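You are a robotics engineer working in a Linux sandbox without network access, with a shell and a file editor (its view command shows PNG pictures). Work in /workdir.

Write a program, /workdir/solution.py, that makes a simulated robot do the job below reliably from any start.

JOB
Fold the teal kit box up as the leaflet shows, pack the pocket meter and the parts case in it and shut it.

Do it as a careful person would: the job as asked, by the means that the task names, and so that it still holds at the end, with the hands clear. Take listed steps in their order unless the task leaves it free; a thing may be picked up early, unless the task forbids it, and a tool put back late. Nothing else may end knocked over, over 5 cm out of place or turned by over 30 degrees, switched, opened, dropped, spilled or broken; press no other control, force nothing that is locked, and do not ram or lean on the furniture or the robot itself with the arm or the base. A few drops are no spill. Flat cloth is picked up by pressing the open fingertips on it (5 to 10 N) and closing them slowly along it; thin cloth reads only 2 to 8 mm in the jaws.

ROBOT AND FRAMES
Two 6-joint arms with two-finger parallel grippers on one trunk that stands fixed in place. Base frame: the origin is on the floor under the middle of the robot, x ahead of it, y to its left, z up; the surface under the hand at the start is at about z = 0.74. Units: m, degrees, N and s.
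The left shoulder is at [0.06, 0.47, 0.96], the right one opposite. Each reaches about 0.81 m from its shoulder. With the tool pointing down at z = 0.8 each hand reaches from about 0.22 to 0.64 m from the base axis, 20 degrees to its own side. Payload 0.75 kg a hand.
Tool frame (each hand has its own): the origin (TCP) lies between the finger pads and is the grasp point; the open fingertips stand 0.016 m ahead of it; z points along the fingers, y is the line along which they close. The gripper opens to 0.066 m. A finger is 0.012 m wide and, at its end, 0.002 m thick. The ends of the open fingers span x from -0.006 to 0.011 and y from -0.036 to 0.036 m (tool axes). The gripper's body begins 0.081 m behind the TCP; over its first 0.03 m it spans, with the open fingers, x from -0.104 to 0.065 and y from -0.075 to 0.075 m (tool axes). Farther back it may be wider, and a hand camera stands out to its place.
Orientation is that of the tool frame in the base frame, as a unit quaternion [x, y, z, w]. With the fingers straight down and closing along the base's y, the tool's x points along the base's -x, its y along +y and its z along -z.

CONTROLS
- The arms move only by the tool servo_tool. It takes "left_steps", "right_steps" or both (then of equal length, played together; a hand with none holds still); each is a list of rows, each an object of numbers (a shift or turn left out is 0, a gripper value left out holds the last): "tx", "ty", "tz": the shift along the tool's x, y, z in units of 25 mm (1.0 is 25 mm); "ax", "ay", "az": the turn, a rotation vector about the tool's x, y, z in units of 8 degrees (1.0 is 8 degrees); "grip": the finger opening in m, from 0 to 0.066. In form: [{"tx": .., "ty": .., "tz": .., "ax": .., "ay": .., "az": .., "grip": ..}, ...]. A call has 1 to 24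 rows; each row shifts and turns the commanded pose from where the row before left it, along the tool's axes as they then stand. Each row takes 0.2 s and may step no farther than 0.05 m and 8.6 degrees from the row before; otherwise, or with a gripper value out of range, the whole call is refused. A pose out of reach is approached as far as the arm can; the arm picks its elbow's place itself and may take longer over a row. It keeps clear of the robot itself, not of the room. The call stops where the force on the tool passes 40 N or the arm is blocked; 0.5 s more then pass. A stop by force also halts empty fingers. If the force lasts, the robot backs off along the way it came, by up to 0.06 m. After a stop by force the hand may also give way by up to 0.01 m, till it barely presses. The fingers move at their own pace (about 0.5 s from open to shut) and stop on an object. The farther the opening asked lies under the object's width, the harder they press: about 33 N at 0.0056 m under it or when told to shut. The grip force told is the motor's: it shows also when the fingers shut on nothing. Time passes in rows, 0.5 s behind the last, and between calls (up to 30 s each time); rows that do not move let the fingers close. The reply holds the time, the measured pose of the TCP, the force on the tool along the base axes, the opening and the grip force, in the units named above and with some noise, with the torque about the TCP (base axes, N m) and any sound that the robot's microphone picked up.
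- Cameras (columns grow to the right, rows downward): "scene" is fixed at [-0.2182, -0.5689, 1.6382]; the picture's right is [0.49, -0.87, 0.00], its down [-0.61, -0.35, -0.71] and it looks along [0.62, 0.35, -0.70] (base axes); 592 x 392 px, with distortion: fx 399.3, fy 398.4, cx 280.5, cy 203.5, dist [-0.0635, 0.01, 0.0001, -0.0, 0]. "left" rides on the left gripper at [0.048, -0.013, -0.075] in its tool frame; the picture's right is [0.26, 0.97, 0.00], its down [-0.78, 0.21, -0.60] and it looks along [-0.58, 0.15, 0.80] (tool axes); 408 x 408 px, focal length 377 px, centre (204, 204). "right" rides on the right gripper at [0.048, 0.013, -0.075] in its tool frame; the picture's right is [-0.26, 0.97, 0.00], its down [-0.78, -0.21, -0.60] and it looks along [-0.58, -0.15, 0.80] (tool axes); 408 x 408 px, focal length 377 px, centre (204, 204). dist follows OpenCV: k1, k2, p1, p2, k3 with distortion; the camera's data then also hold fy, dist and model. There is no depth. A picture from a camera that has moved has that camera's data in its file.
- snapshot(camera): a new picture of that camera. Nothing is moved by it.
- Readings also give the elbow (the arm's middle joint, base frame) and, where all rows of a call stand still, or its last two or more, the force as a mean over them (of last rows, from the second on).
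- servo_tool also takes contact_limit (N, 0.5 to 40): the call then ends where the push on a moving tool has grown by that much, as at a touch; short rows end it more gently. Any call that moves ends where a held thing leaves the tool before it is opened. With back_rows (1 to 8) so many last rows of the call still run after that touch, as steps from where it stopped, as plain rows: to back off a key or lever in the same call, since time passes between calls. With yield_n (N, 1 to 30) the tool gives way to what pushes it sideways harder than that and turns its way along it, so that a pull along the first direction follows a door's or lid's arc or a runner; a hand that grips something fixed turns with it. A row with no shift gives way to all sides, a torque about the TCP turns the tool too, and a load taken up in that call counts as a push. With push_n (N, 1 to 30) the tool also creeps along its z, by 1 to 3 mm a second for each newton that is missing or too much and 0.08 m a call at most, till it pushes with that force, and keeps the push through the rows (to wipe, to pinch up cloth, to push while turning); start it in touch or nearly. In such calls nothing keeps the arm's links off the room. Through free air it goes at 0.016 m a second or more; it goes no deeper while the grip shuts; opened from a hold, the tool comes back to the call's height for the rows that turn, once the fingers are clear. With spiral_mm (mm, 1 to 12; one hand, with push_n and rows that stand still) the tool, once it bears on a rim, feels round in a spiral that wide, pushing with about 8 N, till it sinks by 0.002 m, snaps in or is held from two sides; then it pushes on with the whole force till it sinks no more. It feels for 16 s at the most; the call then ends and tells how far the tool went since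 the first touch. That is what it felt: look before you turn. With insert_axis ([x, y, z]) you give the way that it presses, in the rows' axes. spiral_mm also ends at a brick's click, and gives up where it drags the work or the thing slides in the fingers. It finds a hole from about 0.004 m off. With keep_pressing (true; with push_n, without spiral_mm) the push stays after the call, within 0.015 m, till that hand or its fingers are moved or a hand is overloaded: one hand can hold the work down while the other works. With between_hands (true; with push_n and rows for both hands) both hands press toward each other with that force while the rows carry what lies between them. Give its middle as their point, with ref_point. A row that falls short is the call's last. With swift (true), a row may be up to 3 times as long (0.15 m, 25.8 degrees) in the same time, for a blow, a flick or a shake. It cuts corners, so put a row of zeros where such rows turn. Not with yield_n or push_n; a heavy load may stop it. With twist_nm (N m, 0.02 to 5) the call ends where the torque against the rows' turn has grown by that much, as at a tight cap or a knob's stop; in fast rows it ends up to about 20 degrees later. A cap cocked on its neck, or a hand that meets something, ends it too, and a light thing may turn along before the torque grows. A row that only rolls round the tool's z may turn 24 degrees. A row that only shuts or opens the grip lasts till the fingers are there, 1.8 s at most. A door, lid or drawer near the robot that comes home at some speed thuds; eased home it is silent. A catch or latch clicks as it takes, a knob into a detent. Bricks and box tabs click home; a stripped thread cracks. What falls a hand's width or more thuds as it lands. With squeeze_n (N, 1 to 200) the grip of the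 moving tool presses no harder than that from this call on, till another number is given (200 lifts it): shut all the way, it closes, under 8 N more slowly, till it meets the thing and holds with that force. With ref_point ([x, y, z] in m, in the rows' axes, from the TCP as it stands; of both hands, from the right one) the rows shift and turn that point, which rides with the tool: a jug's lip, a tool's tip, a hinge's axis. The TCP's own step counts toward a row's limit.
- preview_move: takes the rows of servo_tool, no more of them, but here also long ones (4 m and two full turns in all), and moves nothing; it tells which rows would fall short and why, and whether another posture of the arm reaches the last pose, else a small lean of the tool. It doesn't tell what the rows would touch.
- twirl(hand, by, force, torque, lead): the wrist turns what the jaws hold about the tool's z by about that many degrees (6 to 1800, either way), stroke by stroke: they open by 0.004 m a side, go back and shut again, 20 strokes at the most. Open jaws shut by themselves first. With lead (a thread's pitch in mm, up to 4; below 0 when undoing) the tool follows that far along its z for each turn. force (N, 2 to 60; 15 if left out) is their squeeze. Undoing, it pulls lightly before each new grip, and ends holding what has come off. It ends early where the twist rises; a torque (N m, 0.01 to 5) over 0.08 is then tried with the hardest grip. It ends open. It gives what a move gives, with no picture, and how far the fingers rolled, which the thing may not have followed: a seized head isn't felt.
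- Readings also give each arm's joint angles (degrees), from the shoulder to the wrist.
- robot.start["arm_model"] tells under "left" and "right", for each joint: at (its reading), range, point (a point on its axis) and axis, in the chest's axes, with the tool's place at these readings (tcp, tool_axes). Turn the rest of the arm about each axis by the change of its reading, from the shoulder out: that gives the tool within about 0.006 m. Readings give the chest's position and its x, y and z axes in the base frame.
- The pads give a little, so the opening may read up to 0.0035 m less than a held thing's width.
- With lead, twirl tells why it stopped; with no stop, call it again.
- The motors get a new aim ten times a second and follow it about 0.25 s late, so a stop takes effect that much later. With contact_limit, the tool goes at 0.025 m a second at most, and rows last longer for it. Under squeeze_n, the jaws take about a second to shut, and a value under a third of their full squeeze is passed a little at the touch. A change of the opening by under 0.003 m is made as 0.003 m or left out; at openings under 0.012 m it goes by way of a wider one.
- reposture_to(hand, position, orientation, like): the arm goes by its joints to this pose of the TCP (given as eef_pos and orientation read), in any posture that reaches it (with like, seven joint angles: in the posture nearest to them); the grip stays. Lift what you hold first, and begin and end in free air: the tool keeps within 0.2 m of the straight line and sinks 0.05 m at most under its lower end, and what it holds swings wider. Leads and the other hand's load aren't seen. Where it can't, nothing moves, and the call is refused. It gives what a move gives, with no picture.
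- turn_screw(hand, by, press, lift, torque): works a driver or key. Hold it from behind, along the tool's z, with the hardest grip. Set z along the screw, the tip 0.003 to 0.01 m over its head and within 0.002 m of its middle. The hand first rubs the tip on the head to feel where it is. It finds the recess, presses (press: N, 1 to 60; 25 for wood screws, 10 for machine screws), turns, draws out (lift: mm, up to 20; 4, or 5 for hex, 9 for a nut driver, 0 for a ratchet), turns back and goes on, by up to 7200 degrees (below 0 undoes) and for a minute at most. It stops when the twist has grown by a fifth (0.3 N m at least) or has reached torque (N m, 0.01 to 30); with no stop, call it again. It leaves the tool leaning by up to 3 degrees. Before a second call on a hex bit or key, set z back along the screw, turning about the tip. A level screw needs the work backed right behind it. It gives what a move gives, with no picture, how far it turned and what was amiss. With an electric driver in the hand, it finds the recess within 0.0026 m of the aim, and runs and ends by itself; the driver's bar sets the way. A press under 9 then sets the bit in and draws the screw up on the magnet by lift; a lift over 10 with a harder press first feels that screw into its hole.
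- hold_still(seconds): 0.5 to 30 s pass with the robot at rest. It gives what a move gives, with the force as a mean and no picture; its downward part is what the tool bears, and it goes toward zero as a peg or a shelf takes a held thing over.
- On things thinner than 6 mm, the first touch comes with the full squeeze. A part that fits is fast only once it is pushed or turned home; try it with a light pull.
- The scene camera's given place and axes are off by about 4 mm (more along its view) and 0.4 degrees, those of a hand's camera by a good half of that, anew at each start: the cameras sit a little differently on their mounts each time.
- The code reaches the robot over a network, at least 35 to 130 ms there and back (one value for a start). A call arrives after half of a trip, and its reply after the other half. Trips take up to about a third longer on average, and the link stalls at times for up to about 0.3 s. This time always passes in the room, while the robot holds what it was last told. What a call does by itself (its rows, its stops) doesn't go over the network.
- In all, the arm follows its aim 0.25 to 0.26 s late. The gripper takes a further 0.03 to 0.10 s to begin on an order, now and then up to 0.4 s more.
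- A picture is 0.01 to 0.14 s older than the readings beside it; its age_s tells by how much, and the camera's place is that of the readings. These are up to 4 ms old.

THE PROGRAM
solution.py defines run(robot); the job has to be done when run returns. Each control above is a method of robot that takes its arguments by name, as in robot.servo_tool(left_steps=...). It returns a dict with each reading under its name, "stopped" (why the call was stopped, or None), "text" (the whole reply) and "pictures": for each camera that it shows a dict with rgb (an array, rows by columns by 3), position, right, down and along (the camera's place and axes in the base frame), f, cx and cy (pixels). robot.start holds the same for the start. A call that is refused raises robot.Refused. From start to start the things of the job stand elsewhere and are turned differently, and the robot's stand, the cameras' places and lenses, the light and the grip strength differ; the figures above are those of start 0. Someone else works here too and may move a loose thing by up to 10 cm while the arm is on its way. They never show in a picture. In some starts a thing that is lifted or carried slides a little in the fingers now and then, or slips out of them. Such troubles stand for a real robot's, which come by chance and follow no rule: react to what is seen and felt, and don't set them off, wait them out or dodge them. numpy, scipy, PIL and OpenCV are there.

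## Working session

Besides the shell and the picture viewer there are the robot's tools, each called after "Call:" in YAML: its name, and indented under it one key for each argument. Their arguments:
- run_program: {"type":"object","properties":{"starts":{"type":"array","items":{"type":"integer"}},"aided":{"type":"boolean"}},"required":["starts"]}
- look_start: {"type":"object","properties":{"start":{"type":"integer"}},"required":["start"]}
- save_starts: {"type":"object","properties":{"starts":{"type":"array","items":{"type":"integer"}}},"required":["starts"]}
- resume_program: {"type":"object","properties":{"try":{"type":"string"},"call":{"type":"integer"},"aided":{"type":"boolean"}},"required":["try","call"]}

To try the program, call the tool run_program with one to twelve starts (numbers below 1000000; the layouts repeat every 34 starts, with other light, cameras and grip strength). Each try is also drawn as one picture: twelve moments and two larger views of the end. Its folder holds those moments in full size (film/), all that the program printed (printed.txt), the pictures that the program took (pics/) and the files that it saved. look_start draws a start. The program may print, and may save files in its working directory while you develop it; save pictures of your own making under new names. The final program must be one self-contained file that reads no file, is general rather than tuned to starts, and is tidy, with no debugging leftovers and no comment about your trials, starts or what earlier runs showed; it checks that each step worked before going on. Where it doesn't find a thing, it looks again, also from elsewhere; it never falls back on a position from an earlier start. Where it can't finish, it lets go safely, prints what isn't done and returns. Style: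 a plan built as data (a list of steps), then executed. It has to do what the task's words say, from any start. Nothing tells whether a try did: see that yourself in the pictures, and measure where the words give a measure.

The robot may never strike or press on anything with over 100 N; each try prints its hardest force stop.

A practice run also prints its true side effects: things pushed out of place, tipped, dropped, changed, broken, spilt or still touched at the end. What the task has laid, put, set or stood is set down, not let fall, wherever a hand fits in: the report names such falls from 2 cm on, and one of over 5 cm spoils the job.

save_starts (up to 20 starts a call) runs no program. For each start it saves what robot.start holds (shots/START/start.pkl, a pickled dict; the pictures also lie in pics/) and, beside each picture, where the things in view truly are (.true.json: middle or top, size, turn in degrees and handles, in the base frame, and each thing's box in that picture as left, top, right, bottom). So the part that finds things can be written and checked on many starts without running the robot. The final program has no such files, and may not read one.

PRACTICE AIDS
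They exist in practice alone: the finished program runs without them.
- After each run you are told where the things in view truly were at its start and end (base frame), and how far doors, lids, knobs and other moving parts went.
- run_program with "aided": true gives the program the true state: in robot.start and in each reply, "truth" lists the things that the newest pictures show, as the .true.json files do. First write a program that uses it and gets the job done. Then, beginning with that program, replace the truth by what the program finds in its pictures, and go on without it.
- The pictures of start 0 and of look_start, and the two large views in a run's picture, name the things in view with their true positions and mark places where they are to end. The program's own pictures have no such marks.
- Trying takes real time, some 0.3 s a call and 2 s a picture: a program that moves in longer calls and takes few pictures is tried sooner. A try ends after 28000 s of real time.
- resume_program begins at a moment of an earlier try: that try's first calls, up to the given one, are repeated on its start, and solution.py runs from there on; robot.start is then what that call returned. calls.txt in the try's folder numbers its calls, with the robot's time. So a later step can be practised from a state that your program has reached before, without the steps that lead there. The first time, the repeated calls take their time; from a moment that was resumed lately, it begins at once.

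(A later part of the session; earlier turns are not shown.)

```bash
cd /workdir && cat src/e_find.py
```

```text
# ---------------------------------------------------------------- finding things

Item = namedtuple('Item', 'half_size radius colour')
ITEMS = {'pocket meter': Item(np.array([0.026, 0.049]), 0.005, lambda p: (p.blue < -0.25) & (abs(p.green) < 0.17)),
         'parts case': Item(np.array([0.0255, 0.0465]), 0.002, lambda p: (p.blue > 0.14) & (p.green < -0.07))}
ITEM_HEIGHT = 0.017
Sighting = namedtuple('Sighting', 'card share')         # the share of the card's edges in view that were found


def only(matches, chosen):
    return Matches(*(field[chosen] for field in matches))


def hanging_on(names):
    """Which panels move when these creases bend."""
    moved = set(names)
    for name, panel in PANELS.items():
        if panel.parent in moved:
            moved.add(name)
    return np.array([name in moved for name in NAMES])


def silhouette(card, eye):
    """Points that must look teal from the eye and points just around them that must not, with their signs."""
    faces = card.visible_faces(eye)[0][::3]
    samples, lift = card.visible_edges(eye)
    ring = card.points(EDGE_PANEL[samples], EDGE_POINT[samples] + EDGE_NORMAL[samples] * 12, lift)[::2]
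    ring = ring[np.isinf(card.behind(eye, ring, -1))]
    return np.r_[faces, ring], np.r_[np.ones(len(faces)), -np.ones(len(ring))]


def search_card(card, pictures, span, yaw_span, step):
    """The card moved to where its silhouette fits the pictures best, and the share of points that agree."""
    shifts = np.mgrid[-span:span + 1e-6:step, -span:span + 1e-6:step, 0:1].reshape(3, -1).T
    yaws = np.arange(-yaw_span, yaw_span + 1e-6, step * 300)
    scores, count = np.zeros((len(yaws), len(shifts))), 0
    for picture in pictures:
        points, signs = silhouette(card, picture.camera.eye)
        count += len(signs)
        for i, yaw in enumerate(yaws):
            moved = (points - card.centre) @ rot_z(yaw).T + card.centre + shifts[:, None]
            scores[i] += sample(picture.votes, picture.project(moved), 0, 0) @ signs
    i, k = np.unravel_index(scores.argmax(), scores.shape)
    return card.placed(card.state[:3] + (*shifts[k, :2], yaws[i])), 2 * scores[i, k] / max(count, 1)


def register(picture, card):
    """Matches of the card's edges in a picture whose camera may be some degrees off, or None."""
    eye, axes = picture.camera
    sights, votes = picture.sights(14)
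    origin = (eye - card.at(0, 0, 3)) @ card.axes * 1000

    def covered(swivel):
        rays = sights @ (card.axes.T @ axes @ turn(swivel)).T
        return votes @ on_blank(origin[:2] - rays[:, :2] * origin[2] / np.minimum(rays[:, 2:], -0.01))

    shift = np.r_[0, 0, 0, max(np.mgrid[-9:9.1:1.5, -9:9.1:1.5, -9:9.1:3].reshape(3, -1).T, key=covered)]

    def camera(x):
        return Camera(eye + x[:3], axes @ turn(x[3:]))

    for reach in (16, 12, 8, 5, 3, 2):
        matches, found = picture.edges(card, camera(shift), reach)
        matches = only(matches, found)
        shift = solve(lambda x: picture.misfit(card, camera(x), matches), shift, np.zeros(6),
                      np.r_[[0.02] * 3, [6] * 3], reach / 4)
    return matches if found.sum() > max(50, 0.6 * len(found)) else None


def calibrate(views, card, mounts):
    """Both hands' errors and the card's place from (picture, matches) pairs, and each picture's misfit (up to 1 is good)."""
    size = len(ERROR_SIGMA)
    errors = np.zeros((2, size))
    errors[:, MOUNT] = [mounts[hand] for hand in HANDS]
    mean = np.r_[card.state[:3], errors.ravel(), np.zeros(6 * len(views))]
    sigma = np.r_[0.02, 0.02, 3, ERROR_SIGMA, ERROR_SIGMA, np.tile(SLACK_SIGMA, len(views))]

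    def unpack(x):
        return card.placed(x[:3]), dict(zip(HANDS, x[3:3 + 2 * size].reshape(2, -1))), x[3 + 2 * size:].reshape(-1, 6)

    def misfits(x):
        placed, errors, slacks = unpack(x)
        return [picture.misfit(placed, picture.placed(errors[picture.hand], slack), matches)
                for (picture, matches), slack in zip(views, slacks)]

    x = mean
    for scale in (20, 5, 1.5, 1):
        x = solve(lambda x: np.concatenate(misfits(x)), x, mean, sigma, scale, 1)
    placed, errors, slacks = unpack(x)
    return placed, errors, np.array([max(np.median(abs(misfit)) / 0.6, max(abs(slack / SLACK_SIGMA)) / 4)
                                     for misfit, slack in zip(misfits(x), slacks)])


def fit_card(picture, error, card, sigma, reaches, ignore=None):
    """The card's state fitted to the edges in a hand's picture; the picture's camera is refined with it."""
    size = len(card.state)
    x = mean = np.r_[card.state, np.zeros(6)]
    for reach in reaches:
        matches, found = picture.edges(Card(x[:size]), picture.placed(error, x[size:]), reach)
        if ignore is not None:
            kept = ~ignore[EDGE_PANEL[matches.samples]]
            matches, found = only(matches, kept), found[kept]
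        good = only(matches, found)
        x = solve(lambda x: picture.misfit(Card(x[:size]), picture.placed(error, x[size:]), good),
                  x, mean, np.r_[sigma, SLACK_SIGMA], max(1, reach / 4), 1)
    card, picture.camera = Card(x[:size]), picture.placed(error, x[size:])
    found &= abs(picture.misfit(card, picture.camera, matches)) < 1.5
    return Sighting(card, found.sum() / max(len(found), 75))


def likeness(picture, card, ignore):
    """How well the card explains the picture: by the edges that are found and by the teal that it covers."""
    matches, found = picture.edges(card, picture.camera, 3)
    (eye, axes), (sights, votes) = picture.camera, picture.sights(11)
    covered = np.isfinite(card.behind(eye, eye + sights @ axes.T, -1))
    return (found - 0.5)[~ignore[EDGE_PANEL[matches.samples]]].sum() + 1.5 * votes @ covered


def track(picture, error, card, scans):
    """The card in a hand's picture.  Each scan lists alternative angles of some creases that may have moved."""
    def fit(start, loose, reaches, ignore=None, others=0.0):
        creases = [8 if name in loose else 0 if name == 'base' or name.startswith('tab') else others for name in NAMES]
        return fit_card(picture, error, start, np.r_[0.01, 0.01, 3, creases], reaches, ignore)

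    moving = [{name for angles in scan for name in angles} for scan in scans]
    card = fit(card, (), (16, 10, 6), hanging_on(set().union(*moving))).card
    for k, scan in enumerate(scans):
        later = hanging_on(set().union(*moving[k + 1:]))
        likely = sorted((card.bent(angles) for angles in scan), key=lambda c: -likeness(picture, c, later))[:3]
        fits = []
        for start in [card] + likely:
            fitted = fit(start, moving[k], (9, 5, 3), later).card
            fits.append((likeness(picture, fitted, later) + 5 * (start is card), fitted))
        card = max(fits, key=lambda entry: entry[0])[1]
    return fit(card, set().union(*moving), (6, 4, 3, 2), others=1.5)


def item_blobs(picture, name):
    """Patches of an item's colour on the table, the most alike in size first: their poses and outlines."""
    xs, ys = np.arange(0.15, 0.75, 0.002), np.arange(-0.7, 0.7, 0.002)
    colour = (ITEMS[name].colour(picture) & (picture.light > 0.7)).astype(np.float32)
    mask = (picture.from_above(colour, xs, ys, TABLE + ITEM_HEIGHT) > 0.3).astype(np.uint8)
    blobs = []
    for contour in cv2.findContours(cv2.dilate(mask, np.ones((5, 5))), cv2.RETR_EXTERNAL, cv2.CHAIN_APPROX_NONE)[0]:
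        corners = cv2.boxPoints(cv2.minAreaRect(contour))[:, ::-1] * 0.002 + (xs[0], ys[0])
        short, long = sorted(np.diff(corners[:3], axis=0), key=np.linalg.norm)
        size = np.linalg.norm([short, long], axis=1) - 0.008
        if size[1] > 0.03:
            pose = np.r_[corners.mean(0), np.degrees(np.arctan2(-long[0], long[1]))]
            blobs.append((abs(size - 2 * ITEMS[name].half_size).sum(), pose, corners))
    return [blob[1:] for blob in sorted(blobs, key=lambda blob: blob[0])]


def item_points(name, pose, margin=0.0):
    """Points round an item's rounded corners, at its foot and at its top."""
    half, radius, _ = ITEMS[name]
    ways = polar(np.arange(11.25, 360, 22.5)).T
    outline = (np.sign(ways) * (half - radius) + ways * (radius + margin)) @ rot_z(pose[2])[:2, :2].T + pose[:2]
    return np.array([(*point, TABLE + z) for z in (0.004, ITEM_HEIGHT) for point in outline])


def item_pixels(picture, name, span=0):
    """Pixels of an item's colour in patches of more than some span, which leaves out print on the mat."""
    mask = cv2.medianBlur((ITEMS[name].colour(picture) & (picture.light > 0.7)).astype(np.uint8), 3)
    _, patches, boxes, _ = cv2.connectedComponentsWithStats(cv2.dilate(mask, np.ones((5, 5))))
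    return np.argwhere(mask & (boxes[:, 2:4].max(1) > span)[patches])[:, ::-1]


def lies_at(picture, name, pose, slack, height=0.0):
    """Whether an item's colour keeps to its outline at a pose and reaches those of its corners that are in view."""
    def outline(margin):
        return picture.project(item_points(name, pose, margin) + UP * height)

    ways, coloured = polar(np.arange(0, 360, 10)), item_pixels(picture, name)
    inside, near = ((coloured @ ways <= (outline(margin) @ ways).max(0)).all(1).sum() for margin in (slack, slack + 0.025))
    if inside < max(300, 0.8 * near):
        return False
    corners = outline(0)[17::4]
    leeway = np.linalg.norm(outline(slack + 0.003)[17::4] - corners, axis=1)
    return not any((cKDTree(coloured).query(corners)[0] > 1.3 * leeway) & (sample(picture.clear, corners, 0, 0) > 0))


def fit_item(picture, name):
    """An item's x, y and yaw (of its short side) if the picture shows all of it, else None."""
    ways = polar(np.arange(0, 360, 10))
    for (pose, corners), span in product(item_blobs(picture, name)[:3], (50, 0)):
        coloured = item_pixels(picture, name, span)
        border = picture.project(np.c_[corners, np.full(4, TABLE + ITEM_HEIGHT)])
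        starts, _, normals = sides_of(border)
        own = coloured[((starts * normals).sum(1) - coloured @ normals.T).min(1) > 0]
        if len(own) < 100:
            continue
        extent = (own @ ways).max(0) + 0.5

        def misfit(x):
            return (picture.project(item_points(name, x)) @ ways).max(0) - extent

        pose = solve(misfit, pose, pose, np.array([0.02, 0.02, 20]), 2, 4)
        if np.percentile(abs(misfit(pose)), 80) * np.linalg.norm(picture.camera.eye - (*pose[:2], TABLE)) / picture.focal[0] < 0.0035:
            return pose
    return None
```

```bash
cd /workdir && ./mont -c 3 -s 1.1 084_start1039 'pics/12[7]_left.png' 'pics/134_left.png' 'pics/143_left.png' 'pics/152_left.png' 'pics/161_left.png' 'pics/170_left.png'; cat dev/lib.py; sed -n 1,140p dev/debug.py
```

```text
6 (898, 1347, 3)
import sys,pickle,glob,os,time
exec(''.join(open(f).read() for f in sorted(glob.glob('/workdir/src/[a-j]_*.py'))))
np.set_printoptions(precision=3,suppress=True,linewidth=200)
def looks(run): return pickle.load(open(f'/workdir/runs/{run}/looks.pkl','rb'))
def draw(e,pic,card=None,camera=None,text='',reach=3):
    im=np.ascontiguousarray(e['data']['rgb'][...,::-1])
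    if card is not None:
        camera=camera or pic.camera; m,found=pic.edges(card,camera,reach)
        px=pic.project(card.points(EDGE_PANEL[m.samples],EDGE_POINT[m.samples],m.lift),camera)
        for p,f in zip(px,found): cv2.circle(im,tuple(np.round(p).astype(int)),1,(0,255,0) if f else (0,0,255),-1)
    cv2.putText(im,f"#{e['n']} {text}",(4,14),0,0.45,(0,255,255),1); return im
def tile(ims,cols=4,scale=1.0):
    ims=[cv2.resize(i,None,fx=scale,fy=scale,interpolation=cv2.INTER_AREA) for i in ims]
    H=max(i.shape[0] for i in ims); W=max(i.shape[1] for i in ims); cols=min(cols,len(ims)); rows=-(-len(ims)//cols)
    o=np.zeros((H*rows,W*cols,3),np.uint8)
    for k,i in enumerate(ims): o[k//cols*H:k//cols*H+i.shape[0],k%cols*W:k%cols*W+i.shape[1]]=i
    cv2.imwrite('/workdir/view/a.png',o)


# ================================================================ DEV LAYER
import pickle, os, sys, time, traceback, builtins
np.set_printoptions(precision=3, suppress=True, linewidth=200)
OUT = open('out.txt', 'w'); VERB = open('verb.txt', 'w'); LOOKS = []; STATES = []; G = {}
OPT = eval(open('/workdir/dev/opt.txt').read()) if os.path.exists('/workdir/dev/opt.txt') else {}
def say(*a): builtins.print(*a, file=OUT, flush=True); builtins.print(*a, file=VERB, flush=True)
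def print(*a): say('   !!', ' '.join(map(str, a))[:130])
TN = {'far side': 'left side', 'near side': 'right side', 'far wing': 'left lid wing', 'near wing': 'right lid wing', 'flap': 'lid flap'}
for s_, t_ in (('far', 'left'), ('near', 'right')):
    for e_ in ('front', 'back'): TN[f'{s_} {e_} ear'] = f'{t_} {e_} ear'
SHORT = {n: ''.join(w[0] for w in n.split()) for n in NAMES[1:] if not n.startswith('tab')}; SHORT.update({'lid': 'lid', 'flap': 'fl', 'far wing': 'fwg', 'near wing': 'nwg'})
fm = lambda v, k=1000, d=1: '[%s]' % ' '.join('%.*f' % (d, x) for x in np.asarray(v, float) * k)
class Proxy:
    def __init__(s, robot):
        s.r = robot; s.start = robot.start; s.Refused = robot.Refused; s.n = 0; s.truth = {}; s.fresh = set(); s.t = robot.start['t']; s.note(robot.start)
    def note(s, r):
        s.t = r.get('t', s.t)
        if 'truth' in r: s.fresh = set()
        for t in r.get('truth', []): n = t['name'].replace('teal kit box ', ''); s.truth[n] = t; s.fresh.add(n)
        if 'left_eef_pos' in r: s.last = r
        extra = [l for l in r['text'].split('\n') if not l.startswith(('left_', 'right_', 'chest', 't:', 'taken')) and 'joints allow' not in l and 'stops so far' not in l]
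        if extra and s.n: say('   >>', f'#{s.n}', ' / '.join(extra)[:150])
    def __getattr__(s, name):
        f = getattr(s.r, name)
        def call(**kw):
            r = f(**kw); s.n += 1; s.note(r)
            if name == 'snapshot': s.data = r['pictures'][kw['camera']]
            return r
        return call
    def angles(s): return {n: s.truth[TN.get(n, n)]['now'] for n in SHORT if TN.get(n, n) in s.fresh}
    def box(s):
        t = s.truth.get('teal kit box')
        return None if t is None else np.r_[t['centre'][:2], (t['yaw'] + 360) % 360 - 180]
def compare(bot):
    p = bot.robot; b = p.box(); a = p.angles(); c = bot.card
    o = 'pose %s %.1f' % (fm(c.state[:2], d=0), c.yaw)
    if b is not None: o += ' err %s %.1f' % (fm(c.state[:2] - b[:2]), c.yaw - b[2])
    return o + ' ' + ' '.join('%s=%.0f' % (SHORT[n], c[n]) + ('/%.0f' % a[n] if n in a and abs(a[n] - c[n]) > 1.5 else '' if n in a else '?') for n in SHORT if abs(c[n]) > 2.5 or abs(a.get(n, 0)) > 2.5)
_play = Mover.play
def play(self, paths, *a, **kw):
    try: _play(self, paths, *a, **kw)
    finally:
        p = self.robot; caller = [f.name for f in traceback.extract_stack()[:-1] if f.name not in ('run', 'play', '<lambda>', 'wrapped')][-2:]
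        for h, ways in paths.items():
            arm = self.arms[h]; B = self.card.axes
            builtins.print(f'#{p.n} {p.t:.0f}s {"/".join(caller)} {h[0]} tip', fm((arm.tip - self.card.centre) @ B), 'err', fm((arm.tip - ways[-1].tip) @ B), 'F', fm(np.array(p.last[h + '_contact_force']) @ B, 1, 0),
                           'w%.1f' % (arm.width * 1000), 'q', fm(arm.q, 1, 0), '|', p.box(), ' '.join('%s=%.0f' % (SHORT[n], v) for n, v in p.angles().items() if abs(v) > 1.5), file=VERB, flush=True)
Mover.play = play
_track = track
def track(picture, error, card, scans):
    t = time.process_time(); s = _track(picture, error, card, scans); p = G['bot'].robot
    LOOKS.append(dict(kind='track', n=p.n, step=G['step'], data=p.data, hand=picture.hand, q=picture.q, error=error, card=card.state, scans=scans, result=s.card.state, box=p.box(), angles=p.angles()))
    G['seen'] = '#%d %.2f' % (p.n, s.share)
    if not s.share > 0.79: say('   poor track', G['seen'])
    return s
_look = Worker.look
def look(self, view, scans=()): _look(self, view, scans); say('   look', G.get('seen', ''), compare(self))
_snapshot = Worker.snapshot
def snapshot(self, hand=None):
    pic = _snapshot(self, hand); p = self.robot
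    LOOKS.append(dict(kind='snap', n=p.n, step=G['step'], data=p.data, hand=hand, q=pic.q, error=hand and self.arms[hand].error, card=self.card.state, box=p.box(), angles=p.angles(), truth=dict(p.truth)))
    return pic
Worker.snapshot = snapshot
_calibrate = calibrate
def calibrate(views, card, mounts):
    r = _calibrate(views, card, mounts); say('   calibrate', len(views), fm(r[2], 1)); return r
_survey = Worker.survey
def survey(self):
    _survey(self); say('   survey', compare(self))
    for h, arm in self.arms.items(): say('     ', h, fm(arm.error[:6], 1), fm(arm.error[6:12]), fm(arm.error[12:], 1))
_look_for = Worker.look_for
def look_for(self, name):
    _look_for(self, name); t = self.robot.truth.get(name); e = self.items[name]
    say('   found', name, f'#{self.robot.n}', fm(e[:2], d=0), '%.0f' % e[2], *(() if t is None else ('err', fm(e[:2] - t['centre'][:2]), '%.0f' % ((e[2] - t['yaw'] + 90) % 180 - 90), 'z', t['centre'][2], 'tilt', t.get('tilt'))))
def swap(f):
    for old, new in ((_look, look), (_look_for, look_for), (_survey, survey)):
        if f is old: return new
        for cell in getattr(f, '__closure__', None) or ():
            if cell.cell_contents is old: cell.cell_contents = new
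    return f
Worker.look, Worker.look_for, Worker.survey = look, look_for, survey
_fly = Mover.route
def route(self, hand, goal):
    r = _fly(self, hand, goal)
    if r[0] < -0.004: builtins.print('   tight route', hand, round(r[0] * 1000), file=VERB)
    return r
Mover.route = route
def state(bot): return dict(arms={h: dict(vars(a), hold=a.hold and tuple(a.hold)) for h, a in bot.arms.items()}, card=bot.card.state, items=dict(bot.items), clicks=bot.clicks, presses=bot.presses, calibrated=bot.calibrated, mounts={h: tuple(m) for h, m in bot.mounts.items()})
def mark(bot, what):
    STATES.append(pickle.dumps(dict(index=G['index'], n=bot.robot.n, t=bot.robot.t, what=what, truth=bot.robot.truth, **state(bot))))
class Done(BaseException): pass
_perform = perform
def perform(bot, step):
    G['index'] = i = PLAN.index(step); G['step'] = step.text; G['bot'] = bot
    if i < G.get('from', 0): return True
    if i > OPT.get('until', 99): raise Done
    if G.pop('load', None):
        st = G['st']; bot.card = Card(st['card']); bot.items = st['items']; bot.clicks = st['clicks']; bot.presses = st.get('presses', 0); bot.calibrated = st['calibrated']; bot.mounts = {h: Camera(*m) for h, m in st['mounts'].items()}
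        for h, a in bot.arms.items(): vars(a).update(st['arms'][h]); a.hold = a.hold and Hold(*a.hold); a.sure = st['arms'][h].get('sure', h not in st.get('unsure', ()))
        bot.robot.n = st['n']; bot.robot.truth = {**st['truth'], **bot.robot.truth}
    say(f'{i} #{bot.robot.n} {bot.robot.t:.0f}s {step.text}'); mark(bot, 'start')
    def act(bot): say(f'   act #{bot.robot.n}'); mark(bot, 'act'); step.act(bot)
    return _perform(bot, step._replace(look=swap(step.look), act=act))
exec(open('/workdir/dev/hook.py').read() if OPT.get('hook') else '')
_run = run
def run(robot):
    if robot.start['t'] > 0:
        k = int(os.getcwd().split('start')[-1]); G['st'] = st = pickle.load(open(f'/workdir/dev/resume{k}.pkl', 'rb')); G['from'] = OPT.get('from', st['index']); G['load'] = True
        global Picture
        _init = Worker.__init__
        def init(self, robot): Mover.__init__(self, robot); self.seen = set(); self.whites = {c: [] for c in ("left", "right", "scene")}
        Worker.__init__ = init
    p = Proxy(robot); t = time.time()
    try: _run(p)
    except Done: pass
    except Exception: say(traceback.format_exc())
    finally:
        say(f'end #{p.n} {p.t:.0f}s real {time.time() - t:.0f}s cpu {time.process_time():.0f}s')
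        pickle.dump(LOOKS, open('looks.pkl', 'wb')); pickle.dump(STATES, open('states.pkl', 'wb'))
```

View /workdir/view/a.png

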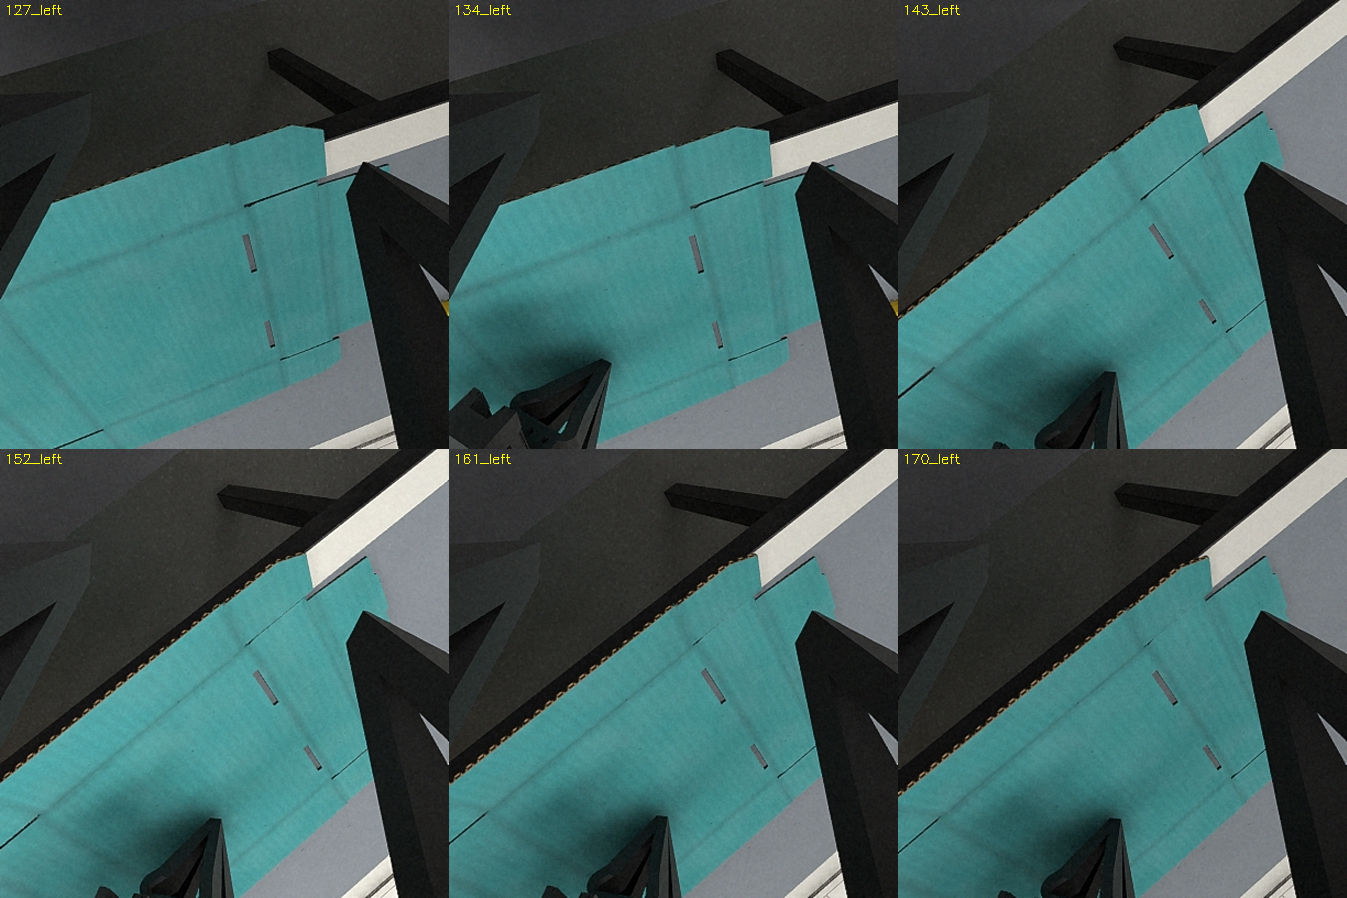

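```bash
cd /workdir && cat src/c_arm.py src/f_bot.py
```

```text
# ---------------------------------------------------------------- the arms

TIP = np.array([0.003, 0.0, 0.016])         # middle of the fingers' ends in the tool frame
UPPER_ARM, FOREARM, WRIST, ELBOW_SET = 0.30594, 0.3, 0.2, 11.31
Chain = namedtuple('Chain', 'tcp axes joint_axes joint_points')


def shoulder(hand):
    return np.array([0.06, 0.47 * SIDE[hand], 0.96])


def forward(hand, q):
    """Tool pose and joint axes at the six joint angles."""
    waist = rot_z(q[0])
    elbow = shoulder(hand) + waist @ rot_y(q[1]) @ np.array([0.06, 0, 0.3])
    forearm = waist @ rot_y(q[1] + q[2] - 90)
    wrist = elbow + forearm[:, 0] * FOREARM
    pitched = forearm @ rot_x(q[3]) @ rot_y(q[4])
    rolled = pitched @ rot_x(q[5])
    return Chain(wrist + WRIST * pitched[:, 0], rolled[:, ::-1] * (-1, 1, 1),
                 np.array([UP, waist[:, 1], waist[:, 1], forearm[:, 0], pitched[:, 1], pitched[:, 0]]),
                 np.array([shoulder(hand), shoulder(hand), elbow, wrist, wrist, wrist]))


def inverse(hand, tcp, axes):
    """Joint angles for a tool pose, or None out of reach."""
    wrist = tcp - WRIST * axes[:, 2] - shoulder(hand)
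    cosine = (wrist @ wrist - UPPER_ARM ** 2 - FOREARM ** 2) / (2 * UPPER_ARM * FOREARM)
    if abs(cosine) > 1:
        return None
    bend = np.arccos(cosine)
    lean = np.arctan2(np.hypot(*wrist[:2]), wrist[2]) - np.arctan2(FOREARM * np.sin(bend), UPPER_ARM + FOREARM * cosine)
    waist, lean, bend = np.degrees([np.arctan2(wrist[1], wrist[0]), lean, bend])
    forearm = rot_z(waist) @ rot_y(lean + bend - 90)
    z = forearm.T @ axes[:, 2]
    twist, pitch = np.degrees([np.arctan2(z[1], -z[2]), np.arccos(np.clip(z[0], -1, 1))])
    y = (forearm @ rot_x(twist) @ rot_y(pitch)).T @ axes[:, 1]
    return np.array([waist, lean - ELBOW_SET, bend + ELBOW_SET, twist, pitch, np.degrees(np.arctan2(y[2], y[1]))])


def gravity(hand, q):
    """Torque of the arm's own weight about each joint, in kg m."""
    tcp, axes, joint_axes, points = forward(hand, q)
    masses = [(0.54, points[2], 2), (1.0, (points[2] + points[3]) / 2, 3),
              (1.0, 0.6 * points[3] + 0.4 * tcp - 0.006 * axes[:, 0], 6)]
    torque = np.zeros(6)
    for mass, centre, joints in masses:
        torque[:joints] += mass * (np.cross(centre - points[:joints], -UP) * joint_axes[:joints]).sum(1)
    return torque


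def hull(hand, q, width):
    """Spheres (x, y, z, radius) that cover the fingers, the gripper with its cameras and the forearm."""
    tcp, axes, _, points = forward(hand, q)
    balls = []
    for s in (-1, 1):
        balls += [(0.003, s * (width / 2 + 0.001), 0.012, 0.004), (0.003, s * (width / 2 + 0.002), 0.002, 0.007)]
        for z, half, thick in ((-0.012, 0.006, 0.005), (-0.028, 0.009, 0.007), (-0.045, 0.012, 0.009), (-0.06, 0.016, 0.011)):
            balls += [(0.004 + k * half, s * (width / 2 + thick), z, thick + 0.002) for k in (-1, 1)]
    balls += [(x, y, -0.097, 0.02) for x in (-0.016, 0.016) for y in (-0.057, -0.028, 0, 0.028, 0.057)]
    balls += [(0.048, -0.013 * SIDE[hand], -0.08, 0.018), (-0.05, 0, -0.118, 0.02)]
    balls += [(-0.083, y, -0.108, 0.028) for y in (-0.008, 0.008)] + [(0, 0, z, 0.033) for z in (-0.13, -0.165, -0.2)]
    balls = np.array(balls)
    balls[:, :3] = tcp + balls[:, :3] @ axes.T
    return np.r_[balls, [[*(points[3] + (points[2] - points[3]) * t), 0.035] for t in (0.15, 0.3, 0.5, 0.7, 1)]]


def gap(balls, others):
    return (np.linalg.norm(balls[:, None, :3] - others[None, :, :3], axis=2) - balls[:, None, 3] - others[None, :, 3]).min()


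def gap_to_stand(balls):
    """Distance from the plate that the arms stand on."""
    return (np.hypot(np.maximum(balls[:, 0] - 0.18, 0), np.maximum(balls[:, 2] - 0.835, 0)) - balls[:, 3]).min()


def read_joints(reply, hand):
    axes = Rotation.from_quat(reply[hand + '_orientation']).as_matrix()
    return inverse(hand, np.array(reply[hand + '_eef_pos']), axes)


# ---------------------------------------------------------------- moving
# The joints are soft: each command leads its joint by the sag, the friction and the wanted force.

SAG = np.array([0, -1.5, -0.95, -9.6, -4.3, -46])           # degrees per kg m
STIFFNESS = np.array([2.0, 4.3, 4.3, 0.4, 0.65, 0.15])      # N m per degree
FRICTION = np.array([0.18, 0.53, 0.55, 0.17, 0.31, 0.24])   # degrees
FRICTION_PER_LOAD = np.array([0, 0.5, 0, 0.3, 0, 0])
JOINT_STEP = np.array([3, 3, 4, 6, 5, 7])                   # degrees per row in free air
JOINT_LOW = np.array([-100, -70, 32, -160, 18, -168])
JOINT_HIGH = np.array([100, 68, 168, 160, 120, 168])
OPEN = 0.066
NO_FORCE = np.zeros(3)

# One row of a path: the fingers' ends, the tool's axes, the opening, a force and where in the tool it acts.
Way = namedtuple('Way', 'tip axes grip force at', defaults=(NO_FORCE, np.zeros(3)))


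def between(start, end, step=0.02):
    """Ways along a straight line, the start left out."""
    swivel = turn_of(start.axes.T @ end.axes)
    count = int(max(1, np.ceil(np.linalg.norm(end.tip - start.tip) / step - 1e-6), np.ceil(np.linalg.norm(swivel) / 5 - 1e-6)))
    return [end._replace(tip=start.tip + (end.tip - start.tip) * t, axes=start.axes @ turn(swivel * t))
            for t in np.arange(1, count + 1) / count]


def through(ways, step=0.02):
    return [ways[0]] + [way for start, end in zip(ways, ways[1:]) for way in between(start, end, step)]


def shifted(way, shift, **changes):
    return way._replace(tip=way.tip + shift, **changes)


def either_way_round(ways):
    """The same path with the fingers as given and swapped."""
    return [ways, [way._replace(axes=way.axes * (-1, -1, 1), at=way.at * (-1, -1, 1)) for way in ways]]


def on_corner(way):
    """The way that has the lowest corner of the fingers' ends where their middle was."""
    return shifted(way, way.axes[:, 0] * 0.005 * np.clip(way.axes[2, 0] * 8, -1, 1))


def gap_to_leaflet(balls):
    """Distance from the space behind the blank where the leaflet leans."""
    x, y, z, radius = balls.T
    return (np.maximum(0.535 + 0.33 * (z - TABLE) - x, abs(y) - 0.25) - radius).min()


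def strain(qs):
    """A cost for postures that are stretched or have a straight or much rolled wrist."""
    return max(0, 55 - qs[:, 2].min()) / 2e3 + max(0, 35 - qs[:, 4].min()) / 2e3 + abs(qs[:, 5]).max() / 4e4


class Arm:
    """One arm's readings, calibration and last commands."""

    def __init__(self, hand, reply):
        self.hand, self.error = hand, np.zeros(len(ERROR_SIGMA))
        self.q, self.width = read_joints(reply, hand), reply[hand + '_gripper_width']
        self.goal, self.grip = self.q, OPEN
        self.commanded = self.resting       # the pose that the next row starts from
        self.sure = False                   # whether that is known, or only estimated
        self.relaxed = None                 # command without the lead for friction
        self.bias = np.zeros((2, 6))        # further lead that was learnt for rising and falling joints
        self.hold, self.pressing = None, 0  # how it holds the card, and how hard it bears down
        self.load = None                    # spheres in the tool frame that cover what is carried

    @property
    def tip(self):
        return true_tool(self.hand, self.q, self.error)[0]

    @property
    def way(self):
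        return Way(*true_tool(self.hand, self.goal, self.error), self.grip)

    @property
    def resting(self):
        """The command under which the arm would stay where it is, bearing only its own weight."""
        return forward(self.hand, self.q + SAG * gravity(self.hand, self.q))[:2]

    def hull(self, q=None, width=None):
        q = self.q if q is None else q
        balls = hull(self.hand, q + self.error[:6], self.width if width is None else width)
        if self.load is None:
            return balls
        tip, axes = true_tool(self.hand, q, self.error)
        return np.r_[balls, np.c_[tip + self.load[:, :3] @ axes.T, self.load[:, 3]]]

    def joints(self, way):
        q = inverse(self.hand, way.tip - way.axes @ TIP - self.error[6:9], way.axes)
        if q is None:
            raise Trouble(f'a place is out of the {self.hand} arm\'s reach')
        return q - self.error[:6]

    def commands(self, qs, ways):
        """Poses to command so that the joints pass through qs with the ways' forces; and who moved last."""
        poses, reached, heading, travel = [], self.q, np.zeros(6), np.zeros(6)
        for q, way in zip(qs, ways):
            change = q - reached
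            now = np.sign(change) * (abs(change) > 0.04) * (self.hold is None)
            travel = np.where(now * heading < 0, 0, travel) + abs(change * now)
            heading, reached = now, np.where(now != 0, q, reached)
            tcp, axes, joint_axes, points = forward(self.hand, q)
            sag = SAG * gravity(self.hand, q)
            load = sag + np.cross(joint_axes, tcp + axes @ (TIP + way.at) - points) @ way.force / STIFFNESS
            friction = heading * (FRICTION + FRICTION_PER_LOAD * np.maximum(abs(load), abs(sag)))
            bias = np.select([heading > 0, heading < 0], self.bias, self.bias.mean(0))
            poses.append(forward(self.hand, q + load + friction + bias)[:2])
        self.relaxed = forward(self.hand, q + load + self.bias.mean(0))[:2]
        return poses, heading * (travel > 0.5)


class Mover:
    """Both arms, with what they must keep clear of."""

    def __init__(self, robot):
        self.robot = robot
        self.arms = {hand: Arm(hand, robot.start) for hand in HANDS}
        self.card = Card(np.r_[0.42, 0.02, 0, np.zeros(len(NAMES))])
        self.clicks = self.presses = 0      # heard and made since the front was rolled

    def read(self, reply):
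        for hand, arm in self.arms.items():
            arm.q, arm.width = read_joints(reply, hand), reply[hand + '_gripper_width']
        self.clicks += sum(line.count('click') for line in reply['text'].split('\n') if line.startswith('heard'))

    def wait(self, seconds):
        self.read(self.robot.hold_still(seconds=seconds))

    def resync(self, hand):
        """Give an arm whose command is only estimated one that is known, where it stands."""
        arm = self.arms[hand]
        if not arm.sure:
            tcp, axes = arm.resting
            self.read(self.robot.reposture_to(hand=hand, position=tcp.tolist(),
                                              orientation=Rotation.from_matrix(axes).as_quat().tolist()))
            arm.commanded, arm.sure, arm.goal, arm.relaxed = (tcp, axes), True, arm.q, None

    def send(self, poses, grips, options):
        """Play commanded poses as rows, in as few calls as can be."""
        done, total = 0, len(next(iter(poses.values())))
        while done < total:
            rows, sources = {hand: [] for hand in poses}, []
            while done < total:
                moves = {hand: (poses[hand][done][0] - self.arms[hand].commanded[0],
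                                turn_of(self.arms[hand].commanded[1].T @ poses[hand][done][1])) for hand in poses}
                parts = int(np.ceil(max(max(np.linalg.norm(shift) / 0.048, np.linalg.norm(swivel) / 8.4, 1e-3)
                                        for shift, swivel in moves.values())))
                if sources and len(sources) + parts > 24:
                    break
                for hand, (shift, swivel) in moves.items():
                    for part in range(parts):
                        axes = self.arms[hand].commanded[1] @ turn(swivel * part / parts)
                        values = np.r_[shift @ axes / 0.025, swivel / 8] / parts
                        rows[hand].append(dict(zip(('tx', 'ty', 'tz', 'ax', 'ay', 'az'), values.tolist()),
                                               grip=float(np.clip(grips[hand][done], 0, OPEN))))
                    self.arms[hand].commanded = poses[hand][done]
                sources += [done] * parts
                done += 1
            reply = self.robot.servo_tool(**{hand + '_steps': steps for hand, steps in rows.items()}, **options)
            self.read(reply)
            for hand, arm in self.arms.items():
                if reply['stopped'] or f'{hand} hand out of reach' in reply['text']:
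                    arm.commanded, arm.sure = arm.resting, False
            if reply['stopped']:
                row = re.search(r'row (\d+)', reply['text'])
                if 'left the tool' not in reply['stopped'] or not row:
                    raise Trouble('the move was stopped: ' + reply['stopped'])
                done = min(sources[int(row.group(1)) - 1] + 1, total - 1)

    def play(self, paths, joints=None, learn=False, **options):
        """Move one or both hands along equally long paths."""
        joints = joints or {hand: [self.arms[hand].joints(way) for way in ways] for hand, ways in paths.items()}
        count = len(next(iter(paths.values())))
        poses, headings, grips = {}, {}, {}
        for hand, arm in self.arms.items():
            if hand in paths:
                poses[hand], headings[hand] = arm.commands(joints[hand], paths[hand])
                grips[hand] = [way.grip for way in paths[hand]]
                arm.goal, arm.grip = joints[hand][-1], grips[hand][-1]
            elif arm.relaxed is not None and not options:
                poses[hand], grips[hand], arm.relaxed = [arm.relaxed] * count, [arm.grip] * count, None
        self.send(poses, grips, options)
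        for hand, heading in headings.items():
            arm = self.arms[hand]
            if learn and arm.sure:
                arm.bias += 0.6 * np.clip(arm.goal - arm.q, -1, 1) * np.array([heading > 0, heading < 0])

    def run(self, hand, ways, share=0.0, **options):
        """Move one hand along ways; the hand that holds the card leans against a share of their force."""
        ways = either_way_round(ways)[int(ways[0].axes[:, 1] @ self.arms[hand].way.axes[:, 1] < 0)]
        paths, holder = {hand: ways}, self.arms[OTHER[hand]]
        if share and holder.hold:
            paths[holder.hand] = [holder.way._replace(force=-share * way.force * (1, 1, 0) - UP * holder.pressing) for way in ways]
        self.play(paths, **options)

    def move(self, hand, way, step=0.02, **options):
        self.run(hand, between(self.arms[hand].way, way, step), **options)

    def clearance(self, hand, qs, widths, card=False):
        """Least distance from the other arm, the stand, the leaflet, the joints' limits and, if asked, the card."""
        arm, other = self.arms[hand], self.arms[OTHER[hand]].hull()
        points = self.card.points(EDGE_PANEL[::3], EDGE_POINT[::3])
        raised = np.c_[points, np.full(len(points), 0.012)]
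        least = np.inf
        for q, width in zip(qs, np.broadcast_to(widths, len(qs))):
            balls = arm.hull(q, width)
            least = min(least, gap(balls, other) - 0.008, gap_to_stand(balls) - 0.004, (gap_to_leaflet(balls) + 0.02) / 2,
                        np.minimum(q - JOINT_LOW, JOINT_HIGH - q).min() / 1000)
            if card:
                least = min(least, gap(balls, raised), (balls[:, 2] - balls[:, 3]).min() - TABLE - 0.025)
        return least

    def choose(self, hand, options, card=False, cost=strain, thin=2, jump=100, first=0.0):
        """The path with the most room; of roomy ones the cheapest, with a bonus for coming first."""
        scored = []
        for rank, ways in enumerate(options):
            try:
                qs = np.array([self.arms[hand].joints(way) for way in ways])
            except Trouble:
                continue
            if len(qs) == 1 or abs(np.diff(qs, axis=0)).max() < jump:
                checked = [*range(0, len(qs) - 1, max(1, thin)), -1]
                room = self.clearance(hand, qs[checked], [ways[k].grip for k in checked], card)
                scored.append((min(room, 0.015) - cost(qs) - first * rank, room, ways))
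        if not scored or max(room for _, room, _ in scored) < -0.02:
            raise Trouble(f'the {hand} hand has no room for a move')
        return max(scored, key=lambda entry: entry[0])[2]

    def route(self, hand, goal):
        """Joint angles through free air to a way, and their clearance beyond that of the two ends."""
        arm = self.arms[hand]
        ends = [arm.q, arm.joints(goal)]
        needed = min(0, self.clearance(hand, ends, [arm.width, goal.grip], True))
        best = -np.inf, None
        for back, aside, up in ((0, 0, 0), (0, 0, 4), (5, 0, 3), (0, 0, 10), (1, 6, 4), (6, 0, 9), (2, 12, 6), (1, 6, 16), (4, 20, 10)):
            detour = np.array([-back, aside * SIDE[hand], up]) / 100
            try:
                stops = [arm.joints(shifted(way, detour)) for way in (arm.way, goal) if up]
            except Trouble:
                continue
            stops = [ends[0], *stops, ends[1]]
            qs = [q for a, b in zip(stops, stops[1:])
                  for q in np.linspace(a, b, int(max(abs(b - a) / JOINT_STEP)) + 2)[1:]]
            room = self.clearance(hand, qs, goal.grip, True) - needed
            if room > best[0] + 0.002:
                best = room, qs
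            if room > -0.001:
                break
        return best

    def fly(self, hand, goal):
        """Go through free air; the other hand makes room if it holds nothing."""
        self.release(hand)
        self.resync(hand)
        room, qs = self.route(hand, goal)
        if room < -0.004 and not self.arms[OTHER[hand]].hold and not np.array_equal(goal.tip, HOME[hand].tip):
            self.home(OTHER[hand])
            room, qs = self.route(hand, goal)
        if room < -0.025:
            raise Trouble(f'the {hand} hand has no free way')
        self.play({hand: [goal] * len(qs)}, {hand: qs}, learn=True)
        self.resync(hand)

    def home(self, hand):
        if np.linalg.norm(self.arms[hand].tip - HOME[hand].tip) > 0.02:
            self.fly(hand, HOME[hand])

    def rise(self, hand, height=0.07):
        way = self.arms[hand].way
        self.run(hand, between(way, shifted(way, UP * 0.01), 0.005) + between(shifted(way, UP * 0.01), shifted(way, UP * height)))

    def approach(self, hand, ways, offset, first=0.0):
        """Come to the start of a path from a point beside it, with the fingers the better way round for all of it."""
        start = self.choose(hand, either_way_round(ways), first=first)[0]._replace(force=NO_FORCE)
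        self.fly(hand, shifted(start, offset))
        self.move(hand, start, 0.012, learn=True)

    def press_on(self, hand, way, force):
        """Set the lowest corner of the fingers' ends on a point and bear down."""
        way = on_corner(way)
        self.fly(hand, shifted(way, UP * 0.07))
        self.move(hand, shifted(way, UP * 0.008), 0.008, learn=True)
        self.run(hand, [shifted(way, UP * z / 1000, force=-UP * force * share)
                        for z, share in ((5, 0), (2, 0), (0, 0), (-0.7, 0.3), (-1.4, 0.6), (-2, 0.9))])
        if abs(self.arms[hand].tip[2] - way.tip[2]) > 0.008:
            raise Trouble(f'the {hand} hand has missed its place on the card')

    def release(self, hand):
        arm = self.arms[hand]
        if arm.hold:
            arm.hold = None
            self.rise(hand, 0.08)

    def withdraw(self):
        """After a stop: let go and draw both hands up."""
        for hand, arm in sorted(self.arms.items(), key=lambda pair: pair[1].hold is not None):
            arm.goal, arm.hold, arm.relaxed = arm.q, None, None
            if arm.tip[2] > TABLE + 0.16:
                continue
            try:
                way = arm.way._replace(grip=min(OPEN, arm.width + 0.015))
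                back = shifted(way, -way.axes[:, 2] * 0.03)
                self.run(hand, [way] * 3 + through([way, back, shifted(back, UP * max(0.02, TABLE + 0.11 - back.tip[2]))], 0.01))
            except Trouble as trouble:
                print(f'the {hand} hand could not draw back: {trouble}')


HOME = {hand: Way(np.array([0.33, 0.33 * SIDE[hand], 0.92]), tool(-40 * SIDE[hand], 10), OPEN) for hand in HANDS}
```

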